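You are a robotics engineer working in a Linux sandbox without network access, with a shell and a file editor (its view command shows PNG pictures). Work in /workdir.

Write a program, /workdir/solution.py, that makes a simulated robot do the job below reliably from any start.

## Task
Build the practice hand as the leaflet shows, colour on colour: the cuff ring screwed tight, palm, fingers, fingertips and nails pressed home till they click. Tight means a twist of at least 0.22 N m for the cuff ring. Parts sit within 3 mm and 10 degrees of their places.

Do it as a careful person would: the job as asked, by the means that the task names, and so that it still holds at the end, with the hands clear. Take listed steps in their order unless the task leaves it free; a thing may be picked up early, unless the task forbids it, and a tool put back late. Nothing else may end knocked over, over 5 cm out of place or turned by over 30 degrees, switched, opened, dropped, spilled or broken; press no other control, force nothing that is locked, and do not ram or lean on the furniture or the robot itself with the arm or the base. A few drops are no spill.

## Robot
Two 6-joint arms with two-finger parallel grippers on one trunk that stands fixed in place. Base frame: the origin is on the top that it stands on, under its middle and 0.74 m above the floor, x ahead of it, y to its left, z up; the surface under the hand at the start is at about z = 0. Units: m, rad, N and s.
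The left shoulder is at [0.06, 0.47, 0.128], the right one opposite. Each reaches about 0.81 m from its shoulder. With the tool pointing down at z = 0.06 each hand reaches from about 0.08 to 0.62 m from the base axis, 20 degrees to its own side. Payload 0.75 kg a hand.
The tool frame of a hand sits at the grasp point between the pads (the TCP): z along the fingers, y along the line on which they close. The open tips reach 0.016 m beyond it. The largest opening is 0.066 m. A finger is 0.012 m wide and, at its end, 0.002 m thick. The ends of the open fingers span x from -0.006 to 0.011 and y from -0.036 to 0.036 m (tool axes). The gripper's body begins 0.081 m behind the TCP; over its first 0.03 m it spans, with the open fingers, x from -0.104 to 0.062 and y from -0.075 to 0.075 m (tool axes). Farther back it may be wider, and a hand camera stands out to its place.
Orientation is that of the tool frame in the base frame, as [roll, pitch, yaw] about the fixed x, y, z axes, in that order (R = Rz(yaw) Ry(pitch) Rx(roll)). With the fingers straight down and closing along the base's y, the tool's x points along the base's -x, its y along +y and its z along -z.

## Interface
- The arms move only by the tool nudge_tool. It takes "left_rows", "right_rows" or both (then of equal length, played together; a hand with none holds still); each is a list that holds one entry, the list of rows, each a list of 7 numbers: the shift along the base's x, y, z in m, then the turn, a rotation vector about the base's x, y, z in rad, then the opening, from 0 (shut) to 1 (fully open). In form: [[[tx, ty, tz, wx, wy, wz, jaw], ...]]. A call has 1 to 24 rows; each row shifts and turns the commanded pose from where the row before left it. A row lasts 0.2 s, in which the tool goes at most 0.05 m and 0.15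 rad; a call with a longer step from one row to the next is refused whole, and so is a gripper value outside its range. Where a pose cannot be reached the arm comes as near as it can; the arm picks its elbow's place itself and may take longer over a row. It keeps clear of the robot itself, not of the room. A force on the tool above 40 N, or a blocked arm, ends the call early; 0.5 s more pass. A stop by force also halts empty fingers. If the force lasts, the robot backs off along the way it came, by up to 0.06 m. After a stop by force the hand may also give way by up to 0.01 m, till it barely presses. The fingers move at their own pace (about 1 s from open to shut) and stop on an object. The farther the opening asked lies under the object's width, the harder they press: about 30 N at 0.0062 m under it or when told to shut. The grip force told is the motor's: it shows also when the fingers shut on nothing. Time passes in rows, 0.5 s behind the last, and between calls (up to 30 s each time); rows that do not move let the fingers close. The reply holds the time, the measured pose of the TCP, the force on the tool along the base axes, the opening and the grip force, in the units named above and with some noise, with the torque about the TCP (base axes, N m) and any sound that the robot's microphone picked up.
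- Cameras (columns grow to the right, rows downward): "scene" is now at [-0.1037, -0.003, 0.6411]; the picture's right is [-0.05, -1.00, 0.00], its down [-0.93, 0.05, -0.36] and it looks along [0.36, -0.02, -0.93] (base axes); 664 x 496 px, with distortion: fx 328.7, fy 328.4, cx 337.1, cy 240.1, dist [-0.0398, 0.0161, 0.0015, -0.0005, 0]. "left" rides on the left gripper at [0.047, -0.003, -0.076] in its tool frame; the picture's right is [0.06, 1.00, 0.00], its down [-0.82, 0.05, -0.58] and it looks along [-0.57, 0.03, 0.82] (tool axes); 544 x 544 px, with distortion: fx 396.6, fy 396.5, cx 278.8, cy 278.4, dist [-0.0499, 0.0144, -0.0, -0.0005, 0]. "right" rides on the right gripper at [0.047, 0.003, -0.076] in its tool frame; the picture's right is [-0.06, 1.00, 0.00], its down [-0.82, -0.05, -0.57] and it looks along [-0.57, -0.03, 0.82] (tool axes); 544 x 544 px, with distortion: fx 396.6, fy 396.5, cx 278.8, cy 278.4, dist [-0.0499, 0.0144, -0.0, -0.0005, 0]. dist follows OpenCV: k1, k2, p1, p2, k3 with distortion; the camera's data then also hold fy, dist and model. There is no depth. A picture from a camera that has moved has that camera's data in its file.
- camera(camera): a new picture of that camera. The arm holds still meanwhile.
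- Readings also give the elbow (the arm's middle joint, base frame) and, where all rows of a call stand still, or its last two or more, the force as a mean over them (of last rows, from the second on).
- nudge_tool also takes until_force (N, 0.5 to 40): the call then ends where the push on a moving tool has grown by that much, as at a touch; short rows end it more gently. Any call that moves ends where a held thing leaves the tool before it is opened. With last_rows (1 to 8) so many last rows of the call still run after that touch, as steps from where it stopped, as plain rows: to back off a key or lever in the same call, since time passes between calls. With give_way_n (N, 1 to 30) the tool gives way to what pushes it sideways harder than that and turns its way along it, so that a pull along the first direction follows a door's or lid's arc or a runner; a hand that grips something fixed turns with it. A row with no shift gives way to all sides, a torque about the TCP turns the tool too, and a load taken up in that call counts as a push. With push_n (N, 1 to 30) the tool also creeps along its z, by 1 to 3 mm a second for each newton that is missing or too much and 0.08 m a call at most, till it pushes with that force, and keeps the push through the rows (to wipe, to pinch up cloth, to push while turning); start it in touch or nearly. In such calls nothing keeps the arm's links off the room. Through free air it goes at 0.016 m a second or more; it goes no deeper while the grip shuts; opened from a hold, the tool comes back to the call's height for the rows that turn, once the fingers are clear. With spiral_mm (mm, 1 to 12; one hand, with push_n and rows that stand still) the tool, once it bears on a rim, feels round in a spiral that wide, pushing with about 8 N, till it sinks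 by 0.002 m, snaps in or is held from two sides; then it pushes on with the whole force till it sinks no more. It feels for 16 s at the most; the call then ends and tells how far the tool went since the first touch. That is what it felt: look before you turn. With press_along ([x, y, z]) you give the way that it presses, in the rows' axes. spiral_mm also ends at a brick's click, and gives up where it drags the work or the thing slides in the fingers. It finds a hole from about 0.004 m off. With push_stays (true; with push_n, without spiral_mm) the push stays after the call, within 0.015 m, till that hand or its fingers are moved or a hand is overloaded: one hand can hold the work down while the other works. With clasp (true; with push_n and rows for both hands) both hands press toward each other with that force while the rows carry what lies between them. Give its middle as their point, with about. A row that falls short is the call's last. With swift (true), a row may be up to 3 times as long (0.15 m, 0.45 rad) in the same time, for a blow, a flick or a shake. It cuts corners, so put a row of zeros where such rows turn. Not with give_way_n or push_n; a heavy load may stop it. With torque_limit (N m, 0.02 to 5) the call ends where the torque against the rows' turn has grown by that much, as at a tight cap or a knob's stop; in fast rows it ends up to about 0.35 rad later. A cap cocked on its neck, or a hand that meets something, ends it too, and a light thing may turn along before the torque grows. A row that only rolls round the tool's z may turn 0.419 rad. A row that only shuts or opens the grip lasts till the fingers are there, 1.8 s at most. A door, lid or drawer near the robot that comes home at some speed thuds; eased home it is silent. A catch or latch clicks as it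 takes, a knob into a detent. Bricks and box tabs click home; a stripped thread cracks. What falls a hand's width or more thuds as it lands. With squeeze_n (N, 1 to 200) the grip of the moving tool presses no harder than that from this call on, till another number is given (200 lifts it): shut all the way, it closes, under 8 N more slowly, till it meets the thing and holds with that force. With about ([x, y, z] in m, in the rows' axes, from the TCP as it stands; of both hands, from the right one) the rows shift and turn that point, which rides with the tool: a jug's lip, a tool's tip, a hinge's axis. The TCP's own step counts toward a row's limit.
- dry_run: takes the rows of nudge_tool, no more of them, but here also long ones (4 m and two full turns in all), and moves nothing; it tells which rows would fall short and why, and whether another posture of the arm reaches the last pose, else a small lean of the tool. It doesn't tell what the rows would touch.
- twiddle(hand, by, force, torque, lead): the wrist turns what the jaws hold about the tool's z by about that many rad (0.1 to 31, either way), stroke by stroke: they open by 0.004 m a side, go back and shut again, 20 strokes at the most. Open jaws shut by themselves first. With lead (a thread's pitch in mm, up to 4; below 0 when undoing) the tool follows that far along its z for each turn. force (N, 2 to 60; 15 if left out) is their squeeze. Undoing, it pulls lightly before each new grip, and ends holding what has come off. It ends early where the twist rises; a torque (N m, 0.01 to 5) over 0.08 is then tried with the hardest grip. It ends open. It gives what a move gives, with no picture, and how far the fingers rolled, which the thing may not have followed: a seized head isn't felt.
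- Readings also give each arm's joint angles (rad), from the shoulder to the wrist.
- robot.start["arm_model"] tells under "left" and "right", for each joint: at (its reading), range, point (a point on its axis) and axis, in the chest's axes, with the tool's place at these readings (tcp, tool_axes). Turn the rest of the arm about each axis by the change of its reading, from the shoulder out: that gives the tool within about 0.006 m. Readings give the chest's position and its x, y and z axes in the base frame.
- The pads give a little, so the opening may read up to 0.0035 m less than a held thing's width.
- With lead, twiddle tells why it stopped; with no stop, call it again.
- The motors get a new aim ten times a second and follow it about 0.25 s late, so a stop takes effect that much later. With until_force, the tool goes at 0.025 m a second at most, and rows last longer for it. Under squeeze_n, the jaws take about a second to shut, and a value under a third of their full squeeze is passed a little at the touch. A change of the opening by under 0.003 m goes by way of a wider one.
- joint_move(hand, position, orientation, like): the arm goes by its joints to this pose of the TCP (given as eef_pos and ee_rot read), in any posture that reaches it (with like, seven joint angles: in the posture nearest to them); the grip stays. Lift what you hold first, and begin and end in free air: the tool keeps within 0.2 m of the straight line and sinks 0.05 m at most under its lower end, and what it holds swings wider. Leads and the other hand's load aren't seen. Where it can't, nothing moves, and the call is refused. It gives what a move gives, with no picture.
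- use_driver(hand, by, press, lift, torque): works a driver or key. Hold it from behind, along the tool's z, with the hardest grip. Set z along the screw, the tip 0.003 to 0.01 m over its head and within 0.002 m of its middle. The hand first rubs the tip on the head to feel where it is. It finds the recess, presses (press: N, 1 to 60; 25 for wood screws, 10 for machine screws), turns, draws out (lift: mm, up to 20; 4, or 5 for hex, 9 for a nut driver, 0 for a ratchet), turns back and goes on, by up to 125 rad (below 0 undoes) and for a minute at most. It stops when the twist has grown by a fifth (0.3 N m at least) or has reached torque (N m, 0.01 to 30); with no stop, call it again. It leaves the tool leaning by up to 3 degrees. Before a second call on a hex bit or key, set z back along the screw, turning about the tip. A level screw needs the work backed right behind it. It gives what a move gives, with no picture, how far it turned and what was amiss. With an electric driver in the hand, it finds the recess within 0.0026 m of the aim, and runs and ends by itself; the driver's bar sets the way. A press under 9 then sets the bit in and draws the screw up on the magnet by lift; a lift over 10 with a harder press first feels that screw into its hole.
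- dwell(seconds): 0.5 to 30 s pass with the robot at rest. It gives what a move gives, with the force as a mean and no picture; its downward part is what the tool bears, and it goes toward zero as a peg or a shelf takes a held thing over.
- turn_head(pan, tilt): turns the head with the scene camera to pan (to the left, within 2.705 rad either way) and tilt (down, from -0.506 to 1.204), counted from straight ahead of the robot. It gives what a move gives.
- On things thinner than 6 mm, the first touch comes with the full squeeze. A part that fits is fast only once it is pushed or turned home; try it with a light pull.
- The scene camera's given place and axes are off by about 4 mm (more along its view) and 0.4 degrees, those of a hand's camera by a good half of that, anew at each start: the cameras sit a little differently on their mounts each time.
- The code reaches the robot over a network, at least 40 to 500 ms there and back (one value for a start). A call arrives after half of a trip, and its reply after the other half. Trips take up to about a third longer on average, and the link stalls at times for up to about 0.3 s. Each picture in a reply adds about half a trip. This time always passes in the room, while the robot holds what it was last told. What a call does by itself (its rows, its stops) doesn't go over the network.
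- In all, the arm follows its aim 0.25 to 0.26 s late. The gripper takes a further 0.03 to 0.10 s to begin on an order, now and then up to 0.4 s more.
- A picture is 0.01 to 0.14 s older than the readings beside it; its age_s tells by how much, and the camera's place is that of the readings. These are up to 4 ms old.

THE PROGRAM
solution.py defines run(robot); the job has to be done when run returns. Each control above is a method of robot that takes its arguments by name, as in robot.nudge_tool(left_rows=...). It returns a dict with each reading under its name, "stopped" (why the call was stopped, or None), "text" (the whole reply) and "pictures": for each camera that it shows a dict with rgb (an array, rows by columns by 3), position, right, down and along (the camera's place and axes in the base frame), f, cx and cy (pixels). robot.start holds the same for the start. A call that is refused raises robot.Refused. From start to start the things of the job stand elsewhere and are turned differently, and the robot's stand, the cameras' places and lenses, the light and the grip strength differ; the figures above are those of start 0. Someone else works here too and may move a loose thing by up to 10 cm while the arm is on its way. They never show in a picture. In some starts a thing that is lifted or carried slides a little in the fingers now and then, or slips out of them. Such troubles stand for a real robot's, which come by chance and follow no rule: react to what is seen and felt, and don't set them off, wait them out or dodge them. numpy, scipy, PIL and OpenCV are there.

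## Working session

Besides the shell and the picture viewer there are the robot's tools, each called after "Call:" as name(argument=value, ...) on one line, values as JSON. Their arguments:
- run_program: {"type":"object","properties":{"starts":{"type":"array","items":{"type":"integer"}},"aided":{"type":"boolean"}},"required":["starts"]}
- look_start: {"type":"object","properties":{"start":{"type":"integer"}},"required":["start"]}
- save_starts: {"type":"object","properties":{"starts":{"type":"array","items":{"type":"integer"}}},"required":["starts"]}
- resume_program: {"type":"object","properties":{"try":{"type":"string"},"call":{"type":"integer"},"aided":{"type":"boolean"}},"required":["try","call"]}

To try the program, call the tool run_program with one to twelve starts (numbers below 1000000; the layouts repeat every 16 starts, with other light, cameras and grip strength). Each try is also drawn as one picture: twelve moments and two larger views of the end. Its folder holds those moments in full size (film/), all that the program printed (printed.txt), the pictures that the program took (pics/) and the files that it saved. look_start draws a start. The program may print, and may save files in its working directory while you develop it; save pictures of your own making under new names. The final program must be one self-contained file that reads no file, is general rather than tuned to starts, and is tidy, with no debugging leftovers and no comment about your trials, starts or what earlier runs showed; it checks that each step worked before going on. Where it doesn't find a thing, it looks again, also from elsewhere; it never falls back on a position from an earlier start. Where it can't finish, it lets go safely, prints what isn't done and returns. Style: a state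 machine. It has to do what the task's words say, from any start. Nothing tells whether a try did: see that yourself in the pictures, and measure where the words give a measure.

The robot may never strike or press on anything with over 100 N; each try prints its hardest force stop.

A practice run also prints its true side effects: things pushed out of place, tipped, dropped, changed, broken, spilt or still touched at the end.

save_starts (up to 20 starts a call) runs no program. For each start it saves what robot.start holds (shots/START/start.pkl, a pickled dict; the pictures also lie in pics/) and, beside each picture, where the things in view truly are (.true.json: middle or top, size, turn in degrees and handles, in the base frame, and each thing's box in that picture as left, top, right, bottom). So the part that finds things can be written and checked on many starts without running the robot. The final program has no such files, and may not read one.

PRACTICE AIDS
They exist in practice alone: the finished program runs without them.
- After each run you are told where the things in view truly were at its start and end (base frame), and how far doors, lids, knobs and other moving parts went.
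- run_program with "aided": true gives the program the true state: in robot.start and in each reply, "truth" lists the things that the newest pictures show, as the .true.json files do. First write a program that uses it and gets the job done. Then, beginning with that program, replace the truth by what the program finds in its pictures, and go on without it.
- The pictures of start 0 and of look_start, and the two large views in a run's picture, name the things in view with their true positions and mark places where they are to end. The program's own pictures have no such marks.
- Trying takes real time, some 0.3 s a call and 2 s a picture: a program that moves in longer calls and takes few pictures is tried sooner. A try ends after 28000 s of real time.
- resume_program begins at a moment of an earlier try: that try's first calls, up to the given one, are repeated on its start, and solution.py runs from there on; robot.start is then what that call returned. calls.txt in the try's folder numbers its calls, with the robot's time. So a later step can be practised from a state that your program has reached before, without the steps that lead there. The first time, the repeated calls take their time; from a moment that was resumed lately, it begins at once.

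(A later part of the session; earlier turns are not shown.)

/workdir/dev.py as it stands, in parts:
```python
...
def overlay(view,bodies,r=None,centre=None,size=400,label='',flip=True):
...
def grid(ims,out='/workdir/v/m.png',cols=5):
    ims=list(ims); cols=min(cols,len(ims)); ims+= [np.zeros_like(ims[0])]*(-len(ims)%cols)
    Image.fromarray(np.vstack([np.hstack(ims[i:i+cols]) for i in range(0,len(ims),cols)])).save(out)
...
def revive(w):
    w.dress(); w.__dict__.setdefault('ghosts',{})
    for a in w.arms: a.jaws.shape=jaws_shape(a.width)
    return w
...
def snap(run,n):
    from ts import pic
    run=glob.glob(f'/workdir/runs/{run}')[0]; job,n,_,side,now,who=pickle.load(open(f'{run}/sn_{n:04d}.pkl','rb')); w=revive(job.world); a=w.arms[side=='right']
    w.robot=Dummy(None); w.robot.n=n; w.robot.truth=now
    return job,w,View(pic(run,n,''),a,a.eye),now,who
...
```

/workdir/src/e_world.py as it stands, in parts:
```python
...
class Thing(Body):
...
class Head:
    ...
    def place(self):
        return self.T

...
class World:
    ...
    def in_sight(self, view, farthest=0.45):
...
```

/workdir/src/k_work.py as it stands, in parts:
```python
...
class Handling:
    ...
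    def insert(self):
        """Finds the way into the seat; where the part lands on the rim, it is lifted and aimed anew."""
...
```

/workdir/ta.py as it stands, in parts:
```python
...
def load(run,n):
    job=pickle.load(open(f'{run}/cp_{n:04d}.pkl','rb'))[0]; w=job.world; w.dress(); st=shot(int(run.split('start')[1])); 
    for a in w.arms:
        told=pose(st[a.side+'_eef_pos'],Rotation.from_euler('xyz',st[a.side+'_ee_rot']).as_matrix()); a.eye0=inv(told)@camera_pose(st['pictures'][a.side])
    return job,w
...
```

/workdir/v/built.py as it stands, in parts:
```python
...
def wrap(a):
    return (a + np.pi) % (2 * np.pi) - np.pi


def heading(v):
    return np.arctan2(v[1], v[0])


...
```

View /workdir/v/m.png

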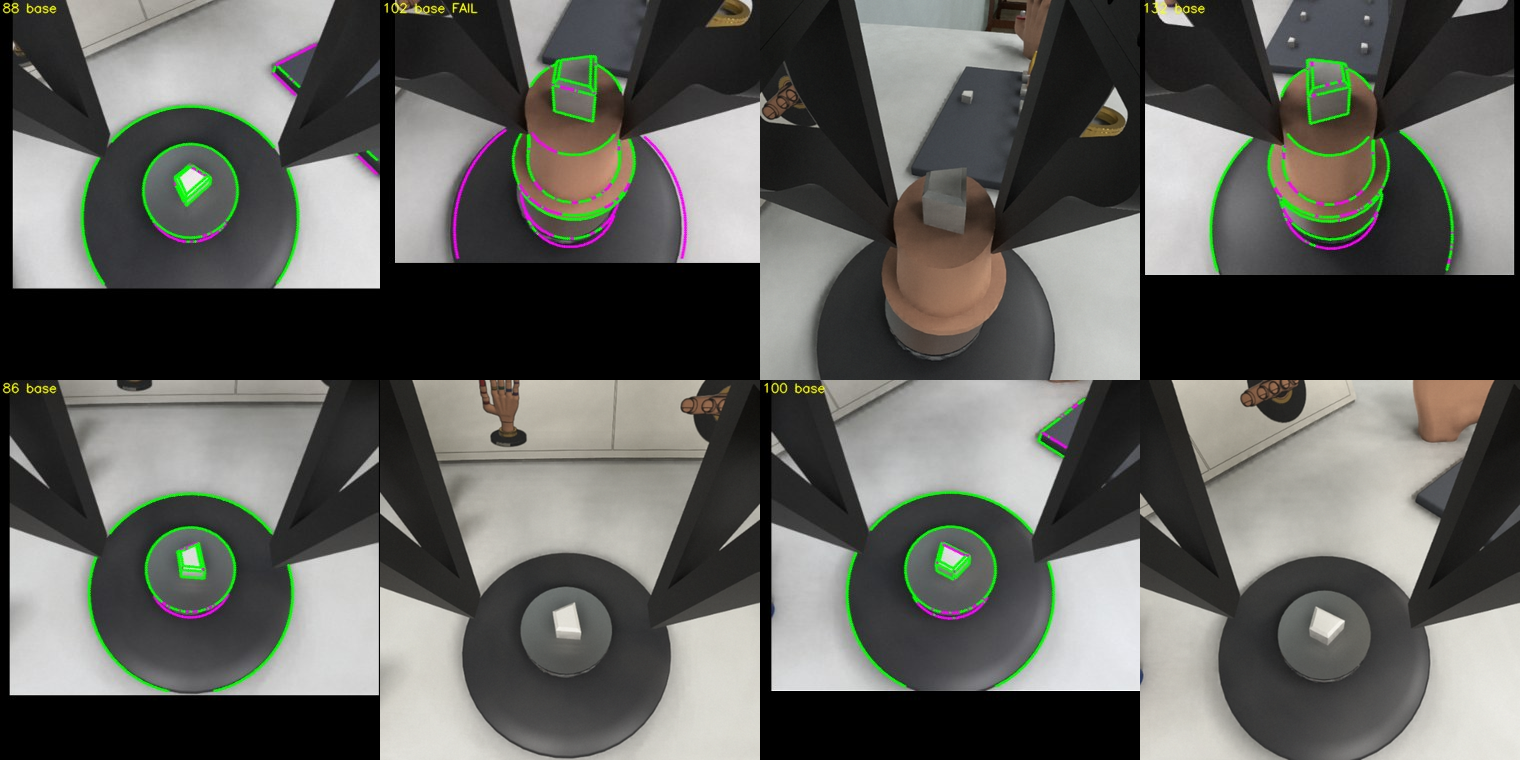

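```bash
cd /workdir; grep -hE 'look.*\|wrist.*\|base' runs/04[02]*/log.txt | sed -E 's/.*\|base m([0-9.]+) n[0-9]+ d\[(.*)\]/\1 \2/' | awk -F'[ ,]+' '{printf "%s/%s ", $1,$7}'; echo; python3 - <<'E'
import sys; sys.path.insert(0,'/workdir')
from dev import *
import re
for run in sorted(glob.glob('/workdir/runs/04[02]*')):
    L=open(run+'/log.txt').read(); ns=[int(x) for x in re.findall(r'look (\d+) . \w+ \|wrist[^\n]*\|base',L)]; out=[]
    for n in sorted(set(ns))[:3]:
        job,n,_,side,now,who=pickle.load(open(f'{run}/sn_{n:04d}.pkl','rb')); w=revive(job.world)
        if 'base' in now and 'wrist' in now:
            e=wrap(heading(w['wrist'].place[:3,0])-heading(w['base'].place[:3,0])-(now['wrist']['yaw']-now['base']['yaw'])*DEG)/DEG
            out.append('%s %.1f'%(side[0],e))
    print(run[-11:],out,len(set(ns)))
E
grep -n 'def base_shape' -A12 src/b_shape.py; grep -n 'def ellipse\|def oval\|def circle' -A5 src/b_shape.py
```

```text
0.91/0.2 0.92/0.2 0.86/0.1 0.88/0.0 0.88/0.6 0.81/0.1 0.89/0.2 0.90/-0.0 0.92/-0.0 0.86/0.0 0.88/-0.0 0.90/-0.1 0.91/-0.0 0.84/-0.1 0.90/-0.2 0.92/-0.3 0.91/-0.2 0.87/-0.1 0.87/0.3 0.87/0.1 0.89/-0.3 0.87/0.2 0.87/0.1 0.91/0.2 0.90/0.1 0.89/-0.0 0.89/0.1 0.91/0.1 0.92/0.2 0.87/-0.1 0.89/-0.0 0.88/0.2 0.86/0.2 0.84/-0.3 0.79/-0.2 0.57/0.0 0.53/0.0 0.74/2.9 0.82/0.7 0.81/0.1 0.82/0.1 0.85/0.1 0.86/0.1 0.88/0.0 0.86/0.0 0.87/-1.1 0.89/-0.2 0.87/-0.1 0.90/-0.1 0.91/0.1 0.92/0.0 
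040_start16 ['r 0.8', 'r 0.8'] 2
040_start17 ['l 0.2', 'l 0.1'] 2
040_start19 ['l -0.6', 'l -1.2'] 2
040_start21 ['r 0.6', 'r 0.2'] 2
040_start23 ['l -0.3', 'l -0.7'] 2
040_start25 ['l -0.1', 'l 0.0'] 2
040_start27 ['r -1.1', 'r -1.1'] 2
040_start29 ['l 0.0', 'l 0.1'] 2
042_start18 ['l -1.0', 'l -0.9'] 2
042_start20 ['l 0.2', 'l 0.1'] 2
042_start22 ['l -1.1', 'l -0.1', 'l -0.1'] 3
042_start24 ['l 0.8', 'l 0.1', 'l 0.1'] 4
042_start26 ['l -0.8', 'l -0.8'] 2
042_start28 ['r -0.1', 'r 0.2'] 2
042_start31 ['l 0.2', 'l -0.2'] 2
042_start33 ['l 0.3', 'l 0.1'] 2
042_start35 ['l 0.1', 'r -0.1', 'r -3.1'] 12
042_start46 ['l 0.6', 'l 0.3', 'l 0.0'] 3
91:def base_shape(covered):
92-    radius, high, boss, top = DIM["base"]
93-    s = Shape()
94-    s.loft([oval(0, radius, corners=90), oval(high, radius, corners=90)], DARK, DARK)
95-    s.loft([oval(high, boss), oval(top, boss)], ANY, trust=0.1)
96-    s.add(oval(top, boss, corners=60), METAL, normal=UP)
97-    if "wrist" not in covered:
98-        s.peg(0, 0, top, DIM["base peg"])
99-    return s.done()
100-
101-
102-def wrist_shape(covered):
103-    flange, thick, rx0, ry0, rx1, ry1, rx2, ry2, top = DIM["wrist"]
75:def oval(z, rx, ry=None, x=0.0, y=0.0, corners=40):
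76-    a = np.arange(corners) * 2 * np.pi / corners
77-    swell = 1 + (np.pi / corners) ** 2 / 3
78-    ry = rx if ry is None else ry
79-    return np.c_[x + swell * rx * np.cos(a), y + swell * ry * np.sin(a), np.full(corners, z)]
80-
```

```bash
cd /workdir; cat > /tmp/t2.py <<'E'
import sys; sys.path.insert(0,'/workdir')
from dev import *
ims=[]
Thing.least_match=0.3
for n in (102,130):
    job,w,view,now,who=snap('042_start35',n); h=job.handling; h.arm.picture=lambda: view; b=w['base']; B=b.place
    h.aim(STANDING/3); print(b.match,b.seen,gap(b.place,B)*U, {k:t.match for k,t in w.things.items() if not t.mute})
    for t in w.things.values(): t.mute=False
    ims.append(overlay(view,w.in_sight(view)+[h.arm.jaws],r=272,size=720))
grid(ims)
E
python3 /tmp/t2.py
```

```text
0.5689571791314791 217.70000000000002 [ 1.29  2.68  0.06  0.03 -0.01 -0.03] {'base': np.float64(0.5689571791314791), 'yellow finger': np.float64(0.7776319004147425), 'wrist': np.float64(0.8679175342316103)}
0.7356483410645323 218.8 [ 1.33  0.76 -0.06  0.07  0.02  2.9 ] {'base': np.float64(0.7356483410645323), 'wrist': np.float64(0.881953014375373), 'ring': np.float64(0.887780484486054), 'red nail': np.float64(0.804713009343475), 'purple nail': np.float64(0.7014931612604984), 'yellow nail': np.float64(0.6828128455512192)}
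```

View /workdir/v/m.png

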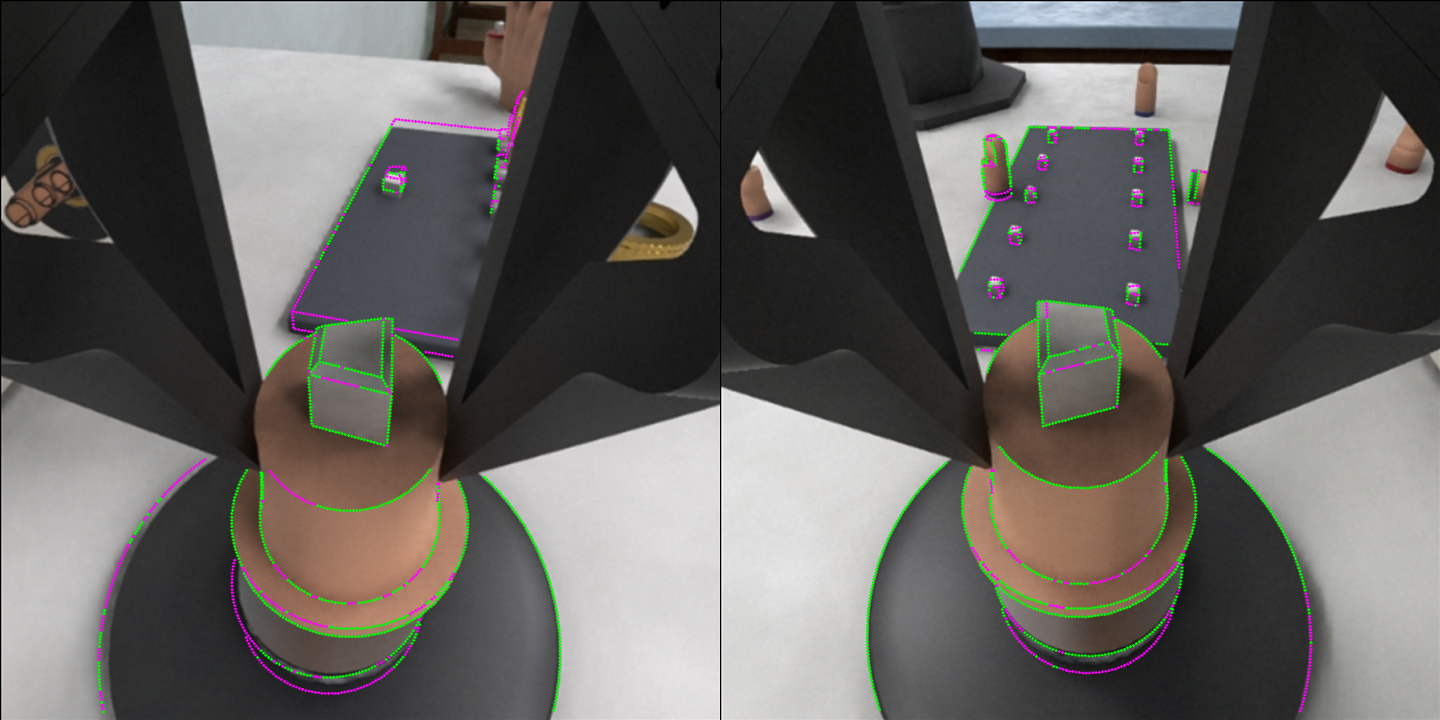

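```bash
cd /workdir; grep -n 'def find_edges' -A200 src/c_see.py | sed -n '1,135p' | cut -d- -f2- 
```

```text
184:def find_edges(view, edges, reach):
    """How far along its normal each edge point truly shows (pixels), and how sure that is."""
    steps = np.arange(-reach - 3, reach + 3.1, 0.5, dtype=np.float32)
    line = edges["uv"][:, None] + steps[None, :, None] * edges["normal"][:, None]
    side = edges["normal"][:, None, ::-1] * (1, -1)
    colours = sum(cv2.remap(view.rgb, (line + k * side).astype(np.float32), None, cv2.INTER_LINEAR,
                            borderMode=cv2.BORDER_REPLICATE) for k in (-1, 0, 1)) / 3
    n = len(steps)
    light = (np.maximum(colours, 0) / 200) ** GAMMA
    slope = norm(light[:, 7:n - 3] - light[:, 3:n - 7])
    contrast = norm(colours[:, 7:n - 3] - colours[:, 3:n - 7])[:, 1:-1]
    seen = traits(colours)
    inner = likeness(seen, LOOKS[edges["inside"]].T[..., None])
    outer = likeness(seen, LOOKS[edges["outside"]].T[..., None])
    unknown = ((edges["outside"] == ANY) & np.isin(edges["inside"], (SKIN, DARK, GOLD)))[:, None]
    outer = np.where(unknown, 1 - 0.7 * inner, outer)
    mid, before, after = slope[:, 1:-1], slope[:, :-2], slope[:, 2:]
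    fits = (0.08 + 0.92 * np.maximum(inner[:, 2:n - 10], inner[:, :n - 12])) \
        * (0.08 + 0.92 * np.maximum(outer[:, 10:n - 2], outer[:, 12:]))
    score = (mid >= before) * (mid > after) * contrast ** 2 / (contrast ** 2 + 18 ** 2) * fits
    best = np.argmax(score * np.exp(-0.7 * (steps[6:-6] / reach) ** 2), axis=1)
    row = np.arange(len(best))
    mid, before, after = mid[row, best], before[row, best], after[row, best]
    offset = steps[6:-6][best] + 0.25 * np.clip((after - before) / (2 * mid - before - after + 1e-6), -1, 1)
    return offset, score[row, best]


def pixel_gradient(view, edges):
    """Pixels along each edge's normal for a metre that its point moves in the camera's frame."""
    X = edges["point"]
    xy = X[:, :2] / X[:, 2:]
    n = edges["normal"] * view.f / X[:, 2:] * (1 + 2 * view.dist[0] * (xy ** 2).sum(1, keepdims=True))
    return np.c_[n, -(n * xy).sum(1)]


def sway_of(loose, points, moved):
    """How frames at the points shift and turn as the loose things do; moved says which thing carries which."""
    J = np.zeros((len(points), 6, 6 * len(loose)))
    for k, thing in enumerate(loose):
        place, part = thing.place, J[..., 6 * k:6 * k + 6]
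        axes = place[:3, :3] @ thing.T[:3, :3].T
        part[:, :3, :3] = part[:, 3:, 3:] = axes
        part[:, :3, 3:] = np.cross(axes.T, points[:, None] - place[:3, 3]).transpose(0, 2, 1)
        part *= moved[k][:, None, None]
    return J


def fit(view, bodies, loose, prior, reaches, starts=None):
    """Moves the loose things till the bodies' edges lie on the picture's. The first of them carries
    the camera; prior is their joint covariance. Gives the whole step and the new covariance.
    Each body may show a little stouter or more askew than drawn: that says nothing of its pose."""
    starts = starts or [thing.T for thing in loose]
    shown, size = [k for k, body in enumerate(bodies) if not body.mute], 6 * len(loose)
    moves = np.array([[thing in bodies[k].chain() for k in shown] for thing in loose], float)
    moves[0] -= 1
    H = H0 = np.eye(size + 8 * len(shown))
    H0[:size, :size] = np.linalg.inv(prior)
    for body in bodies:
        body.match = body.seen = 0.0
    for reach in reaches:
        edges = Drawing(view, bodies).edges()
        if edges is None or len(edges["uv"]) < 8:
            break
        offset, score = find_edges(view, edges, reach)
        g, owner = pixel_gradient(view, edges) @ view.T[:3, :3].T, np.searchsorted(shown, edges["body"])
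        middles, skin = np.array([bodies[k].middle for k in shown]), edges["inside"] == SKIN
        stout = (edges["outside"] != edges["inside"]) * np.hypot(0.25, np.where(skin, 0.15, 0.04) * MM * norm(g))
        J = np.zeros((len(g), len(shown), 8))
        J[np.arange(len(g)), owner] = np.c_[g, np.cross(carry(view.T, edges["point"]) - middles[owner], g),
                                            stout * skin, stout * ~skin]
        J = J.reshape(len(g), -1)
        M = np.c_[np.pad(sway_of(loose, middles, moves), ((0, 0), (0, 2), (0, 0))).reshape(-1, size),
                  np.diag(np.tile(SHAPE_ERROR, len(shown)))]
        pull = H0[:, :size] @ np.concatenate([gap(T0, thing.T) for T0, thing in zip(starts, loose)])
        left = offset
        for width in np.array([0.8, 0.5, 0.3, 0.3]) * reach:
            w = score * edges["trust"] / (1 + (left / width) ** 2) ** 2
            H = H0 + M.T @ (J.T @ (J * w[:, None])) @ M
            step = np.linalg.solve(H, pull + M.T @ (J.T @ (w * offset)))
            left = offset - J @ (M @ step)
        for k, thing in enumerate(loose):
            thing.T = nudged(thing.T, step[6 * k:6 * k + 6])
        good = np.minimum(score / 0.4, 1) * np.exp(-0.5 * (left / 0.8) ** 2)
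        plain = edges["trust"] * np.where(edges["inside"] == edges["outside"], 0.25, 1)
        for k in shown:
            rows = edges["body"] == k
            bodies[k].seen = plain[rows].sum()
            bodies[k].match = (good * plain)[rows].sum() / (bodies[k].seen + 1e-6)
    return np.concatenate([gap(thing.T, T0) for T0, thing in zip(starts, loose)]), np.linalg.inv(H)[:size, :size]


def coverage(view, bodies, body, stuff):
    """The share of the body's drawn stuff that has this colour in the picture."""
    drawing = Drawing(view, bodies)
    drawn = ((drawing.body == bodies.index(body)) & (drawing.stuff == stuff))[drawing.ranks]
    return view.mask(stuff)[drawn].sum() / (drawn.sum() + 20)


def slide(view, bodies, moving, reach):
    """The shift in the picture, up to reach pixels, that best lays the moving bodies' colours on it."""
    drawing = Drawing(view, bodies)
    stuff = drawing.stuff[drawing.ranks]
    shown = np.array([not b.mute and b in moving for b in bodies] + [False])[drawing.body][drawing.ranks]
    if shown.sum() < 20:
        return np.zeros(2), 0.0
    x, y, w, h = cv2.boundingRect(cv2.dilate(shown.astype(np.uint8), np.ones((13, 13), np.uint8)))
    stuff, shown = stuff[y:y + h, x:x + w], shown[y:y + h, x:x + w]
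    total, full = 0.0, 1e-6
    for kind in np.unique(stuff[shown]):
        if kind in (ANY, METAL, HOLE) or kind == WHITE and SKIN in stuff[shown]:
            continue
        inside = ((stuff == kind) & shown).astype(np.uint8)
        around = cv2.dilate(inside, np.ones((11, 11), np.uint8)) * (stuff != kind) * (stuff != JAW)
        core = cv2.erode(inside, np.ones((15, 15), np.uint8))
        weight = 3.0 if RED <= kind <= PURPLE else 1.0 if kind != DARK else 0.5
        pattern = weight * (inside - 0.8 * core - 0.6 * around).astype(np.float32)
        seen = cv2.copyMakeBorder(view.mask(kind), reach, reach, reach, reach, cv2.BORDER_REPLICATE)
        total = total + cv2.matchTemplate(seen[y:y + h + 2 * reach, x:x + w + 2 * reach], pattern, cv2.TM_CCORR)
        full += pattern[pattern > 0].sum()
    if np.isscalar(total):
        return np.zeros(2), 0.0
    steps = np.arange(-reach, reach + 1) / reach
    score = total / full - 0.12 * (steps[:, None] ** 2 + steps ** 2)
    v, u = np.unravel_index(np.argmax(score), score.shape)
    return np.array([u - reach, v - reach], float), total[v, u] / full
```

```bash
cd /workdir; ls; wc -l src/*.py
```

```text
__pycache__
an.py
ba.pkl
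ba2.py
build.py
dev.py
dim.json
dim0.py
e1.py
ed.py
ex_drop.py
ex_edge.py
ex_foot.py
ex_nail.py
ex_probe.py
ex_rake.py
head.txt
leaflets.pkl
lg.py
lib0.py
lv.py
mont.py
old
ov.py
pics
rec.py
runs
shots
size_head.txt
solution.py
src
st.py
start0
stub.py
t.py
t2.py
t3.sh
ta.py
th.py
tp.py
tpalm.py
ts.py
v
    97 src/a_geo.py
   246 src/b_shape.py
   308 src/c_see.py
   314 src/d_arm.py
   242 src/e_world.py
   239 src/f_space.py
   461 src/g_plan.py
   280 src/h_find.py
    83 src/i_move.py
   254 src/j_survey.py
   471 src/k_work.py
   227 src/l_job.py
  3222 total
```

```bash
cd /workdir; cat src/k_work.py
```

```text
# ---------------------------------------------------------------- handling the parts

PUSH = 2.5              # N, one step of pressing
PUSHES = dict(wrist=1, ring=1, palm=8, finger=6, tip=6, nail=9)     # the most steps that a part gets
EMPTY = 0.0005          # the most that jaws shut on nothing read
REST = 1.5              # N, left on a clicked part so that the hand does not pull it off again
FEELERS = (0, 0, 0, 1.3, -1.3, 2.5, -2.5)      # mm off the aim along the line of sight, try by try
NAIL_FEELERS = ((0, 0.4), (0, 1.2), (0, -0.4), (1.3, 0.4), (-1.3, 0.4), (0, 2.1), (0, -1.2), (0, 0.4))  # in the slot's frame
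BEARING = 6.0           # N with which the jaws' ends feel for the table
RING_REST = 0.004       # how much higher the ring lies before it is screwed
UNSCREWED = np.array([0.0007, 0.0007, 0.001, 1.2 * DEG, 1.2 * DEG, 1 * DEG])
PITCH = 0.002
WIND_UP = 4.5 * DEG     # how far the wrist winds up before the base follows
TIGHT = 0.36            # N m over what the turning hand's own friction reads
HOLD_DOWN = 12.0        # N on the ring, so that the base does not turn along


class Lost(Trouble):
    """A thing does not show where it should."""

    def __init__(self, thing):
        super().__init__(f"the {thing.name} is not where it was")
        self.thing = thing


def find_again(world, arm, things, spread):
    """A look at the things, the first of which may have been shifted meanwhile.
    A nail seen edge-on hardly shows; then what it stands in has to do."""
    view, first = arm.picture(), things[0]
    for share in (0.4, 1.5):
        world.belief.loosen(first.chain()[-1], spread * share)
        if world.look(view, things) or first.kind == "nail" and first.on and world.look(view, [first.on]):
            return view
    raise Lost(first)


class Handling:
    """One arm takes one part to its goal."""

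    def __init__(self, world, thing, move):
        self.world, self.thing, self.move, self.aborted = world, thing, move, False
        self.nail = thing.kind == "nail"
        self.prick_ears()

    @property
    def arm(self):
        return self.move.arm

    # taking

    def grasp_pose(self):
        return self.thing.place @ self.move.hold.pose

    def approach(self):
        """Brings the open jaws before the part. False if it is turned otherwise than thought."""
        world, arm, thing = self.world, self.arm, self.thing
        take_turn(world, arm)
        arm.sync()
        travel(world, arm, arm.joints_at(back_off(self.grasp_pose(), 0.055)), self.move.hold.gape / OPENING)
        before, spread = thing.place, resting_spread(thing.chain()[-1].T)
        recheck(world, find_again(world, arm, [thing], spread), thing, spread)
        return norm(gap(thing.place, before) * np.repeat((1 / 0.015, 1 / (12 * DEG)), 3)) < 1

    def close_in(self):
        """A last look, then the hand goes to the part; to rake it, with shut jaws."""
        arm, thing = self.arm, self.thing
        arm.go(back_off(self.grasp_pose(), 0.025))
        find_again(self.world, arm, [thing], resting_spread(thing.chain()[-1].T) / 4)
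        for distance in (0.012, 0.004):
            arm.go(back_off(self.grasp_pose(), distance), pace=0.4, jaw=arm.jaw * (self.move.hold.width > 0))

    def grasp(self):
        self.shut_jaws()
        self.take_over()

    def shut_jaws(self):
        arm, thing = self.arm, self.thing
        self.close_in()
        if not arm.settle(self.grasp_pose(), PADS, 0.001, 4):
            raise Lost(thing)
        if self.nail and thing.on is None:
            self.touch_ground()
            arm.relax(BEARING / 2)
        arm.grip(0)
        if not max(self.move.hold.width - 0.006, EMPTY) < arm.width < self.move.hold.width + 0.004:
            raise Lost(thing)

    def take_over(self):
        """From now on the part rides in the jaws, which have centred it."""
        arm, thing = self.arm, self.thing
        T = inv(arm.T) @ thing.place
        T = shifted(T, (0, -(T @ self.move.hold.pose)[1, 3], 0))
        self.world.put(thing.name, T, about_pads(T, PINCHED if self.nail else GRIPPED), arm)
        arm.held = thing

    def touch_ground(self):
        """A nail lies so flat that the jaws' ends must come down till they bear."""
        arm, T, depth = self.arm, self.grasp_pose(), self.arm.sinking(BEARING)
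        for _ in range(int(0.012 / depth) + 2):
            height = arm.T[2, 3]
            arm.go(shifted(T, (height - T[2, 3] - depth) * UP), pace=0.1, free=False)
            if height - arm.T[2, 3] < 0.3 * depth:
                break

    def rake(self):
        """Draws the nail along under the shut jaws. How it lies afterwards has to be found out."""
        arm = self.arm
        self.close_in()
        arm.grip(0)
        arm.settle(shifted(self.grasp_pose(), 0.003 * UP), PADS, 0.001, 3)
        self.touch_ground()
        start, way = arm.T, (self.goal - self.thing.place)[:3, 3] * (1, 1, 0)
        self.world.forget(self.thing)
        arm.follow([arm.joints_at(shifted(start, t * way - arm.sinking(BEARING) * UP))
                    for t in np.linspace(0, 1 + 0.006 / norm(way), 16)], free=False)
        arm.relax()
        for distance in (0.01, 0.04):
            arm.go(back_off(shifted(start, way), distance), pace=0.4)

    def draw_board(self):
        """Slides the board a little by this nail, which stays in its slot."""
        world, arm, board, way = self.world, self.arm, self.thing.on, (self.goal - self.thing.place)[:3, 3]
        self.shut_jaws()
        world.put(board.name, shifted(board.T, way), STANDING)
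        arm.go(shifted(arm.T, way), 0.005, pace=0.1, free=False)
        withdraw(world, arm)
        find_again(world, arm, [self.thing], STANDING / 3)

    def lift(self):
        """False if the part turns out to be held otherwise than planned."""
        arm, start = self.arm, self.arm.T
        for height in (0.008, 0.03):
            arm.go(shifted(start, height * UP), pace=0.3, free=height > 0.01)
        self.see_held(arm.picture())
        return norm(gap(inv(self.thing.T), self.move.hold.pose)[3:]) < 10 * DEG

    def see_held(self, view):
        """Measures how the part sits in the jaws, where it may have slid. False if the jaws hide it."""
        world, thing = self.world, self.thing
        if self.arm.width < EMPTY:
            raise Lost(thing)
        slid = slid_pose(world, view, thing)
        if slid is None:
            world.belief.loosen(thing, about_pads(thing.T, CREPT))
        else:
            world.put(thing.name, slid, about_pads(slid, 1.5 * GRIPPED), self.arm)
        shows = world.look(view, [thing], alone=True)
        if not shows and not self.nail:
            raise Lost(thing)
        return shows

    def hand_over(self, offer):
        """The other hand takes a nail by its flat sides, out of the jaws that have it by its edges."""
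        world, giver, taker = self.world, self.arm, self.move.on
        hold = Hold(inv(self.move.goal), THIN, gape(THIN))
        take_turn(world, giver)
        travel(world, giver, giver.joints_at(offer))
        self.see_held(giver.picture())
        taker.sync()
        travel(world, taker, taker.joints_at(self.thing.place @ back_off(hold.pose, 0.1)), hold.gape / OPENING)
        if not any(self.pluck(taker, hold) for _ in range(3)):
            raise Trouble("the other hand does not get hold of it")
        self.move, giver.held = self.move._replace(arm=taker, hold=hold), None
        self.take_over()
        giver.grip(loosened(giver.width))
        for distance in (0.015, 0.07):
            giver.go(giver.T @ pose(-distance * UP), pace=0.4)
        park(world, giver)
        self.see_held(taker.picture())

    def pluck(self, taker, hold):
        """One try to shut the taker's jaws on the offered nail. If it fails they go back."""
        world, thing = self.world, self.thing

        def go(distance, pace):
            taker.go(thing.place @ back_off(hold.pose, distance), pace=pace)

        for distance in (0.055, 0.025):
            go(distance, 0.7)
            world.belief.loosen(thing, about_pads(thing.T, OFFERED))
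            world.look(taker.picture(), [thing], alone=True)
        go(0.012, 0.4)
        go(0.004, 0.4)
        if taker.settle(thing.place @ hold.pose, PADS, 0.001, 4):
            taker.grip(0)
            if EMPTY < taker.width < hold.width + 0.003:
                return True
        taker.grip(hold.gape)
        go(0.025, 0.4)
        go(0.1, 0.7)
        self.see_held(self.arm.picture())
        return False

    # putting

    @property
    def goal(self):
        return self.move.goal if self.move.on is None else self.move.on.place @ self.move.goal

    @property
    def entry(self):
        return 0.0 if self.move.on is None else ENTRY[self.thing.kind]

    @property
    def bottom(self):
        return RING_REST * (self.thing.kind == "ring" and self.move.final)

    @property
    def clicks(self):
        return self.move.final and self.thing.name in CLICKING

    @property
    def error(self):
        return self.thing.place[:3, 3] - self.goal[:3, 3]

    def prick_ears(self):
        self.held_before, self.owed_before = self.world.ears.holding, max(self.world.clicks_owed, 0)

    @property
    def heard(self):
        return self.clicks * (self.world.ears.holding - self.held_before)

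    @property
    def clicked(self):
        """While another part still owes its click, one click alone does not tell."""
        return self.heard > self.owed_before

    def tool_at(self, height, aside=0):
        return shifted(self.goal, height * UP + aside) @ inv(self.thing.T)

    def carry(self):
        """Brings the part over its goal, high enough to touch nothing before it has looked."""
        world, arm = self.world, self.arm
        take_turn(world, arm)
        for _ in range(3):
            heights = self.entry + HOVER + np.arange(0.01, 0.07, 0.01)
            q = arm.joints_at(np.array([self.tool_at(height) for height in heights]))
            room = Space(world, arm, load=self.thing).room_at(np.nan_to_num(q), [arm.width])
            merit = np.where(leeway(q) > 0, np.minimum(room, 0.009) - 0.02 * heights, -1)
            travel(world, arm, q[merit.argmax()] if merit.max() > -1 else arm.joints_at(self.tool_at(self.entry + HOVER)))
            self.aim(STANDING / 3)
            if norm(self.error[:2]) < 0.015 and norm(gap(self.thing.place, self.goal)[3:]) < 12 * DEG:
                break
        while self.error[2] > self.entry + HOVER + 0.02:
            arm.go(self.tool_at(self.error[2] - 0.015))

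    def aim(self, spread):
        """Looks at the held part together with the nearest thing that shows of what it goes on."""
        world, view = self.world, self.arm.picture()
        held = [self.thing] * self.see_held(view)
        if self.move.on is None:
            return
        chain = self.move.on.chain()
        for share in (1, 3):
            world.belief.loosen(chain[-1], spread * share)
            if any(world.look(view, held + [landmark], alone=True) for landmark in chain):
                return
        raise Lost(self.move.on)

    def lower(self, bottom, aside=0):
        """Goes down in short steps, till the part is there or does not follow."""
        stride = 0.004 if self.nail and not self.move.final else 0.006
        while not self.clicked and self.error[2] > bottom + 0.001:
            before = self.error[2]
            self.arm.go(self.tool_at(max(before - stride, bottom - 0.002), aside), pace=0.1, free=False)
            if before - self.error[2] < 0.001:
                break

    def feelers(self):
        """How far off its aim the part is brought down, try by try."""
        if self.nail:
            return MM * np.array(NAIL_FEELERS) @ self.goal[:3, :2].T
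        return MM * np.outer(FEELERS, level(heading(self.goal[:3, 3] - (self.arm.T @ self.arm.eye)[:3, 3])))

    def insert(self):
        """Finds the way into the seat; where the part lands on the rim, it is lifted and aimed anew."""
        world, arm, thing, entry = self.world, self.arm, self.thing, self.entry
        deep = min(entry - 0.0018, self.bottom + 0.008) if self.move.final else 0.0028
        for aside in self.feelers():
            arm.go(self.tool_at(entry + HOVER, -0.0015 * self.nail * self.goal[:3, 1]))
            self.aim(STANDING / 30)
            arm.go(self.tool_at(entry + 0.006, aside), pace=0.3)
            self.prick_ears()
            arm.settle(self.tool_at(entry + 0.0025, aside), thing.T[:3, 3], 0.0007, 5)
            self.lower(self.bottom, aside)
            if self.nail and self.clicks and self.error[2] > 0.003:
                self.press(2)
            if self.clicked or self.error[2] < deep:
                if not self.move.final or self.press_home():
                    return
            elif abs(self.error[2] - entry) < 0.002:
                world.touch(thing, self.move.on, self.error[2] - entry, 0.0004)
            if not self.draw_out():
                return
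        raise Trouble(f"the {thing.name} does not go in")

    def press(self, pushes):
        """Presses down harder and harder. The soft wrist would shove the part aside; that is taken back as it shows."""
        arm, after_click = self.arm, 0
        point = PADS if self.nail else self.thing.T[:3, 3]
        start = carry(arm.T, point)
        for _ in range(pushes):
            drift, after_click = (carry(arm.T, point) - start)[:2], after_click + (self.heard > 0)
            if self.clicked or after_click > 3 or norm(drift) > 0.006:
                break
            arm.push(carry(arm.T, point), -PUSH * UP, -drift)

    def press_home(self):
        """Presses on the part, and thereby on all that is under it. Whether it is all the way in."""
        self.press(PUSHES[self.thing.kind])
        return self.clicked or self.error[2] < self.bottom + 0.003 and (self.heard > 0 or not self.clicks)

    def draw_out(self):
        """Lifts the part straight up, till it is clear of its seat. False if it has clicked home meanwhile."""
        self.arm.relax()
        for _ in range(int(self.entry / 0.005) + 4):
            if self.error[2] > self.entry + 0.004:
                return True
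            if self.clicked:
                return False
            self.arm.go(shifted(self.arm.T, 0.007 * UP), pace=0.3, free=False)
        raise Trouble(f"the {self.thing.name} is stuck")

    def set_down(self):
        self.arm.go(self.tool_at(0.008), pace=0.4)
        self.lower(-0.004)

    def let_go(self):
        """Leaves the part where it is meant to be, and looks whether it stays."""
        world, arm, thing, move = self.world, self.arm, self.thing, self.move
        pops = world.ears.pops
        arm.relax(REST * self.clicks)
        if world.ears.pops > pops:
            self.prick_ears()
            self.press_home()
        if move.on is None:
            world.put(thing.name, shifted(move.goal, self.error * (1, 1, 0)), resting_spread(move.goal) / 2)
        else:
            spread = SEATED if self.heard > 0 else UNCLICKED if self.clicks else UNSCREWED if self.bottom else IN_SLOT
            world.put(thing.name, shifted(move.goal, self.bottom * UP), spread, move.on)
        arm.held, start = None, arm.T
        arm.grip(loosened(move.hold.width))
        for distance in (0.012, 0.035):
            arm.go(back_off(start, distance), pace=0.4)
        find_again(world, arm, [thing], STANDING / 3)

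    # when it goes wrong

    def still_holds(self):
        self.arm.grip(0)
        return self.arm.width > max(self.move.hold.width - 0.008, EMPTY)

    def abort(self):
        """Gets the part clear of its goal, to be set down elsewhere. False if it is home after all."""
        self.aborted = True
        return norm(self.error[:2]) > 0.01 or self.draw_out()

    def abandon(self):
        """Lowers the part onto whatever is under it and lets go; where it then is has to be found out."""
        world, arm = self.world, self.arm
        try:
            for _ in range(30 * self.still_holds()):
                height = arm.T[2, 3]
                arm.go(shifted(arm.T, -0.009 * UP), pace=0.3, free=False)
                if height - arm.T[2, 3] < 0.003:
                    break
        except Trouble:
            arm.relax()
        arm.held = None
        world.forget(self.thing)


class Turning:
    """The upright hand turns the base or the ring with its last joint, stroke by stroke."""

    def __init__(self, world, planner):
        self.world, self.planner, self.arm, self.twists = world, planner, None, [0.1]

    def take_hold(self, name, angle):
        """Grips for a turn by the angle (clockwise). Gives how much of it there is room for."""
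        world, base = self.world, self.world["base"]
        stroke = self.planner.rolling(name, base.place)
        if stroke is None:
            raise Unreachable(f"no hand has room to turn the {name}")
        arm, (least, most) = stroke[0], stroke[1][:, 5]
        self.arm, angle = arm, np.clip(angle, least - most, most - least)
        first = np.clip(0, least + abs(angle) / 2, most - abs(angle) / 2) - angle / 2

        def tool_at(height):
            return over_axis(arm, base.place[:3, 3] * (1, 1, 0) + (ROLL_HEIGHT[name] + height) * UP, first)

        take_turn(world, arm)
        travel(world, arm, arm.joints_at(tool_at(0.055)), 1.0)
        for height, spread in ((0.03, STANDING), (0.012, STANDING / 5)):
            find_again(world, arm, [base], spread)
            arm.go(tool_at(height))
        arm.go(tool_at(0.004), pace=0.3)
        if not arm.settle(tool_at(0), PADS, 0.0008, 4):
            raise Lost(world[name])
        arm.grip(0)
        if abs(arm.width - 2 * MM * (DIM["base"][2] if name == "base" else DIM["ring"][0])) > 0.004:
            raise Lost(world[name])
        return angle

    def release(self):
        arm = self.arm
        arm.relax()
        arm.grip(OPENING)
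        arm.go(shifted(arm.T, 0.015 * UP), pace=0.4)
        arm.go(shifted(arm.T, 0.04 * UP))

    def move_base(self, goal):
        """One stroke toward the goal, with the base gripped by its boss."""
        world, base = self.world, self.world["base"]
        turn = gap(base.place, goal)[5]
        angle = self.take_hold("base", turn + WIND_UP * np.sign(turn))
        arm, grip = self.arm, inv(self.arm.T) @ base.place
        arm.roll(angle, pace=0.5)
        for _ in range(16):
            step = (goal - arm.T @ grip)[:3, 3] * (1, 1, 0)
            if norm(step) < 0.012:
                break
            arm.push(arm.T[:3, 3], 2 * step / norm(step))
        turn = rot_z(WIND_UP * np.sign(angle) - angle) @ base.place[:3, :3]
        world.put("base", pose((arm.T @ grip)[:3, 3] * (1, 1, 0), turn), STANDING * (0.5, 0.5, 1, 1, 1, 3))
        self.release()
        if not recheck(world, arm.picture(), base, STANDING)[0]:
            raise Lost(base)

    def screw(self, angle):
        """One stroke on the ring. Gives how far it has turned, and whether it is tight."""
        angle = self.take_hold("ring", angle)
        arm, start, twist = self.arm, self.arm.q[5], 0.0
        if angle < 0:
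            arm.roll(angle, PITCH * angle / (2 * np.pi), pace=0.5)
        arm.push(arm.T[:3, 3], -PUSH * UP)
        for _ in range(15):
            more = min(start + angle - arm.q[5], 0.8)
            if twist > 0.3 * TIGHT or more < 0.1:
                break
            if arm.roll(more, PITCH * more / (2 * np.pi), pace=0.5, torque_limit=0.15):
                self.twists.append(arm.torque[2])
            else:
                twist = self.tighten(start + angle)
        turned = arm.q[5] - start
        self.release()
        return turned, twist > TIGHT

    def tighten(self, end):
        """Creeps on, bearing down harder if the twist stays low. Gives the twist that has lasted."""
        arm, twists = self.arm, [0.0]
        for step in range(12):
            if step in (0, 7):
                arm.relax(HOLD_DOWN * (1 + (step > 0)))
            arm.roll(2.5 * DEG)
            twists.append(arm.torque[2] - np.median(self.twists))
            if step > 1 and min(twists[-2:]) > TIGHT or step > 3 and max(twists[-3:]) < 0.3 * TIGHT or arm.q[5] > end:
                break
        arm.relax(PUSH)
        return min(twists[-2:]) if step < 11 else 1.4 * np.median(twists[-5:])

    def find_wrist(self):
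        """A hard twist may have taken the base along; the wrist shows how far."""
        world, view, base, wrist = self.world, self.arm.picture(), self.world["base"], self.world["wrist"]
        world.belief.loosen(base, STANDING / 2)
        if not world.look(view, [world["ring"]]):
            raise Lost(base)
        turned = respin(world, view, wrist, np.arange(0, -160, -20) * DEG)
        if turned is not None:
            world.put("base", base.T @ pose(turn=rot_z(heading((inv(wrist.place) @ turned)[:3, 0]))), STANDING / 2)
        world.look(view, [wrist])
```

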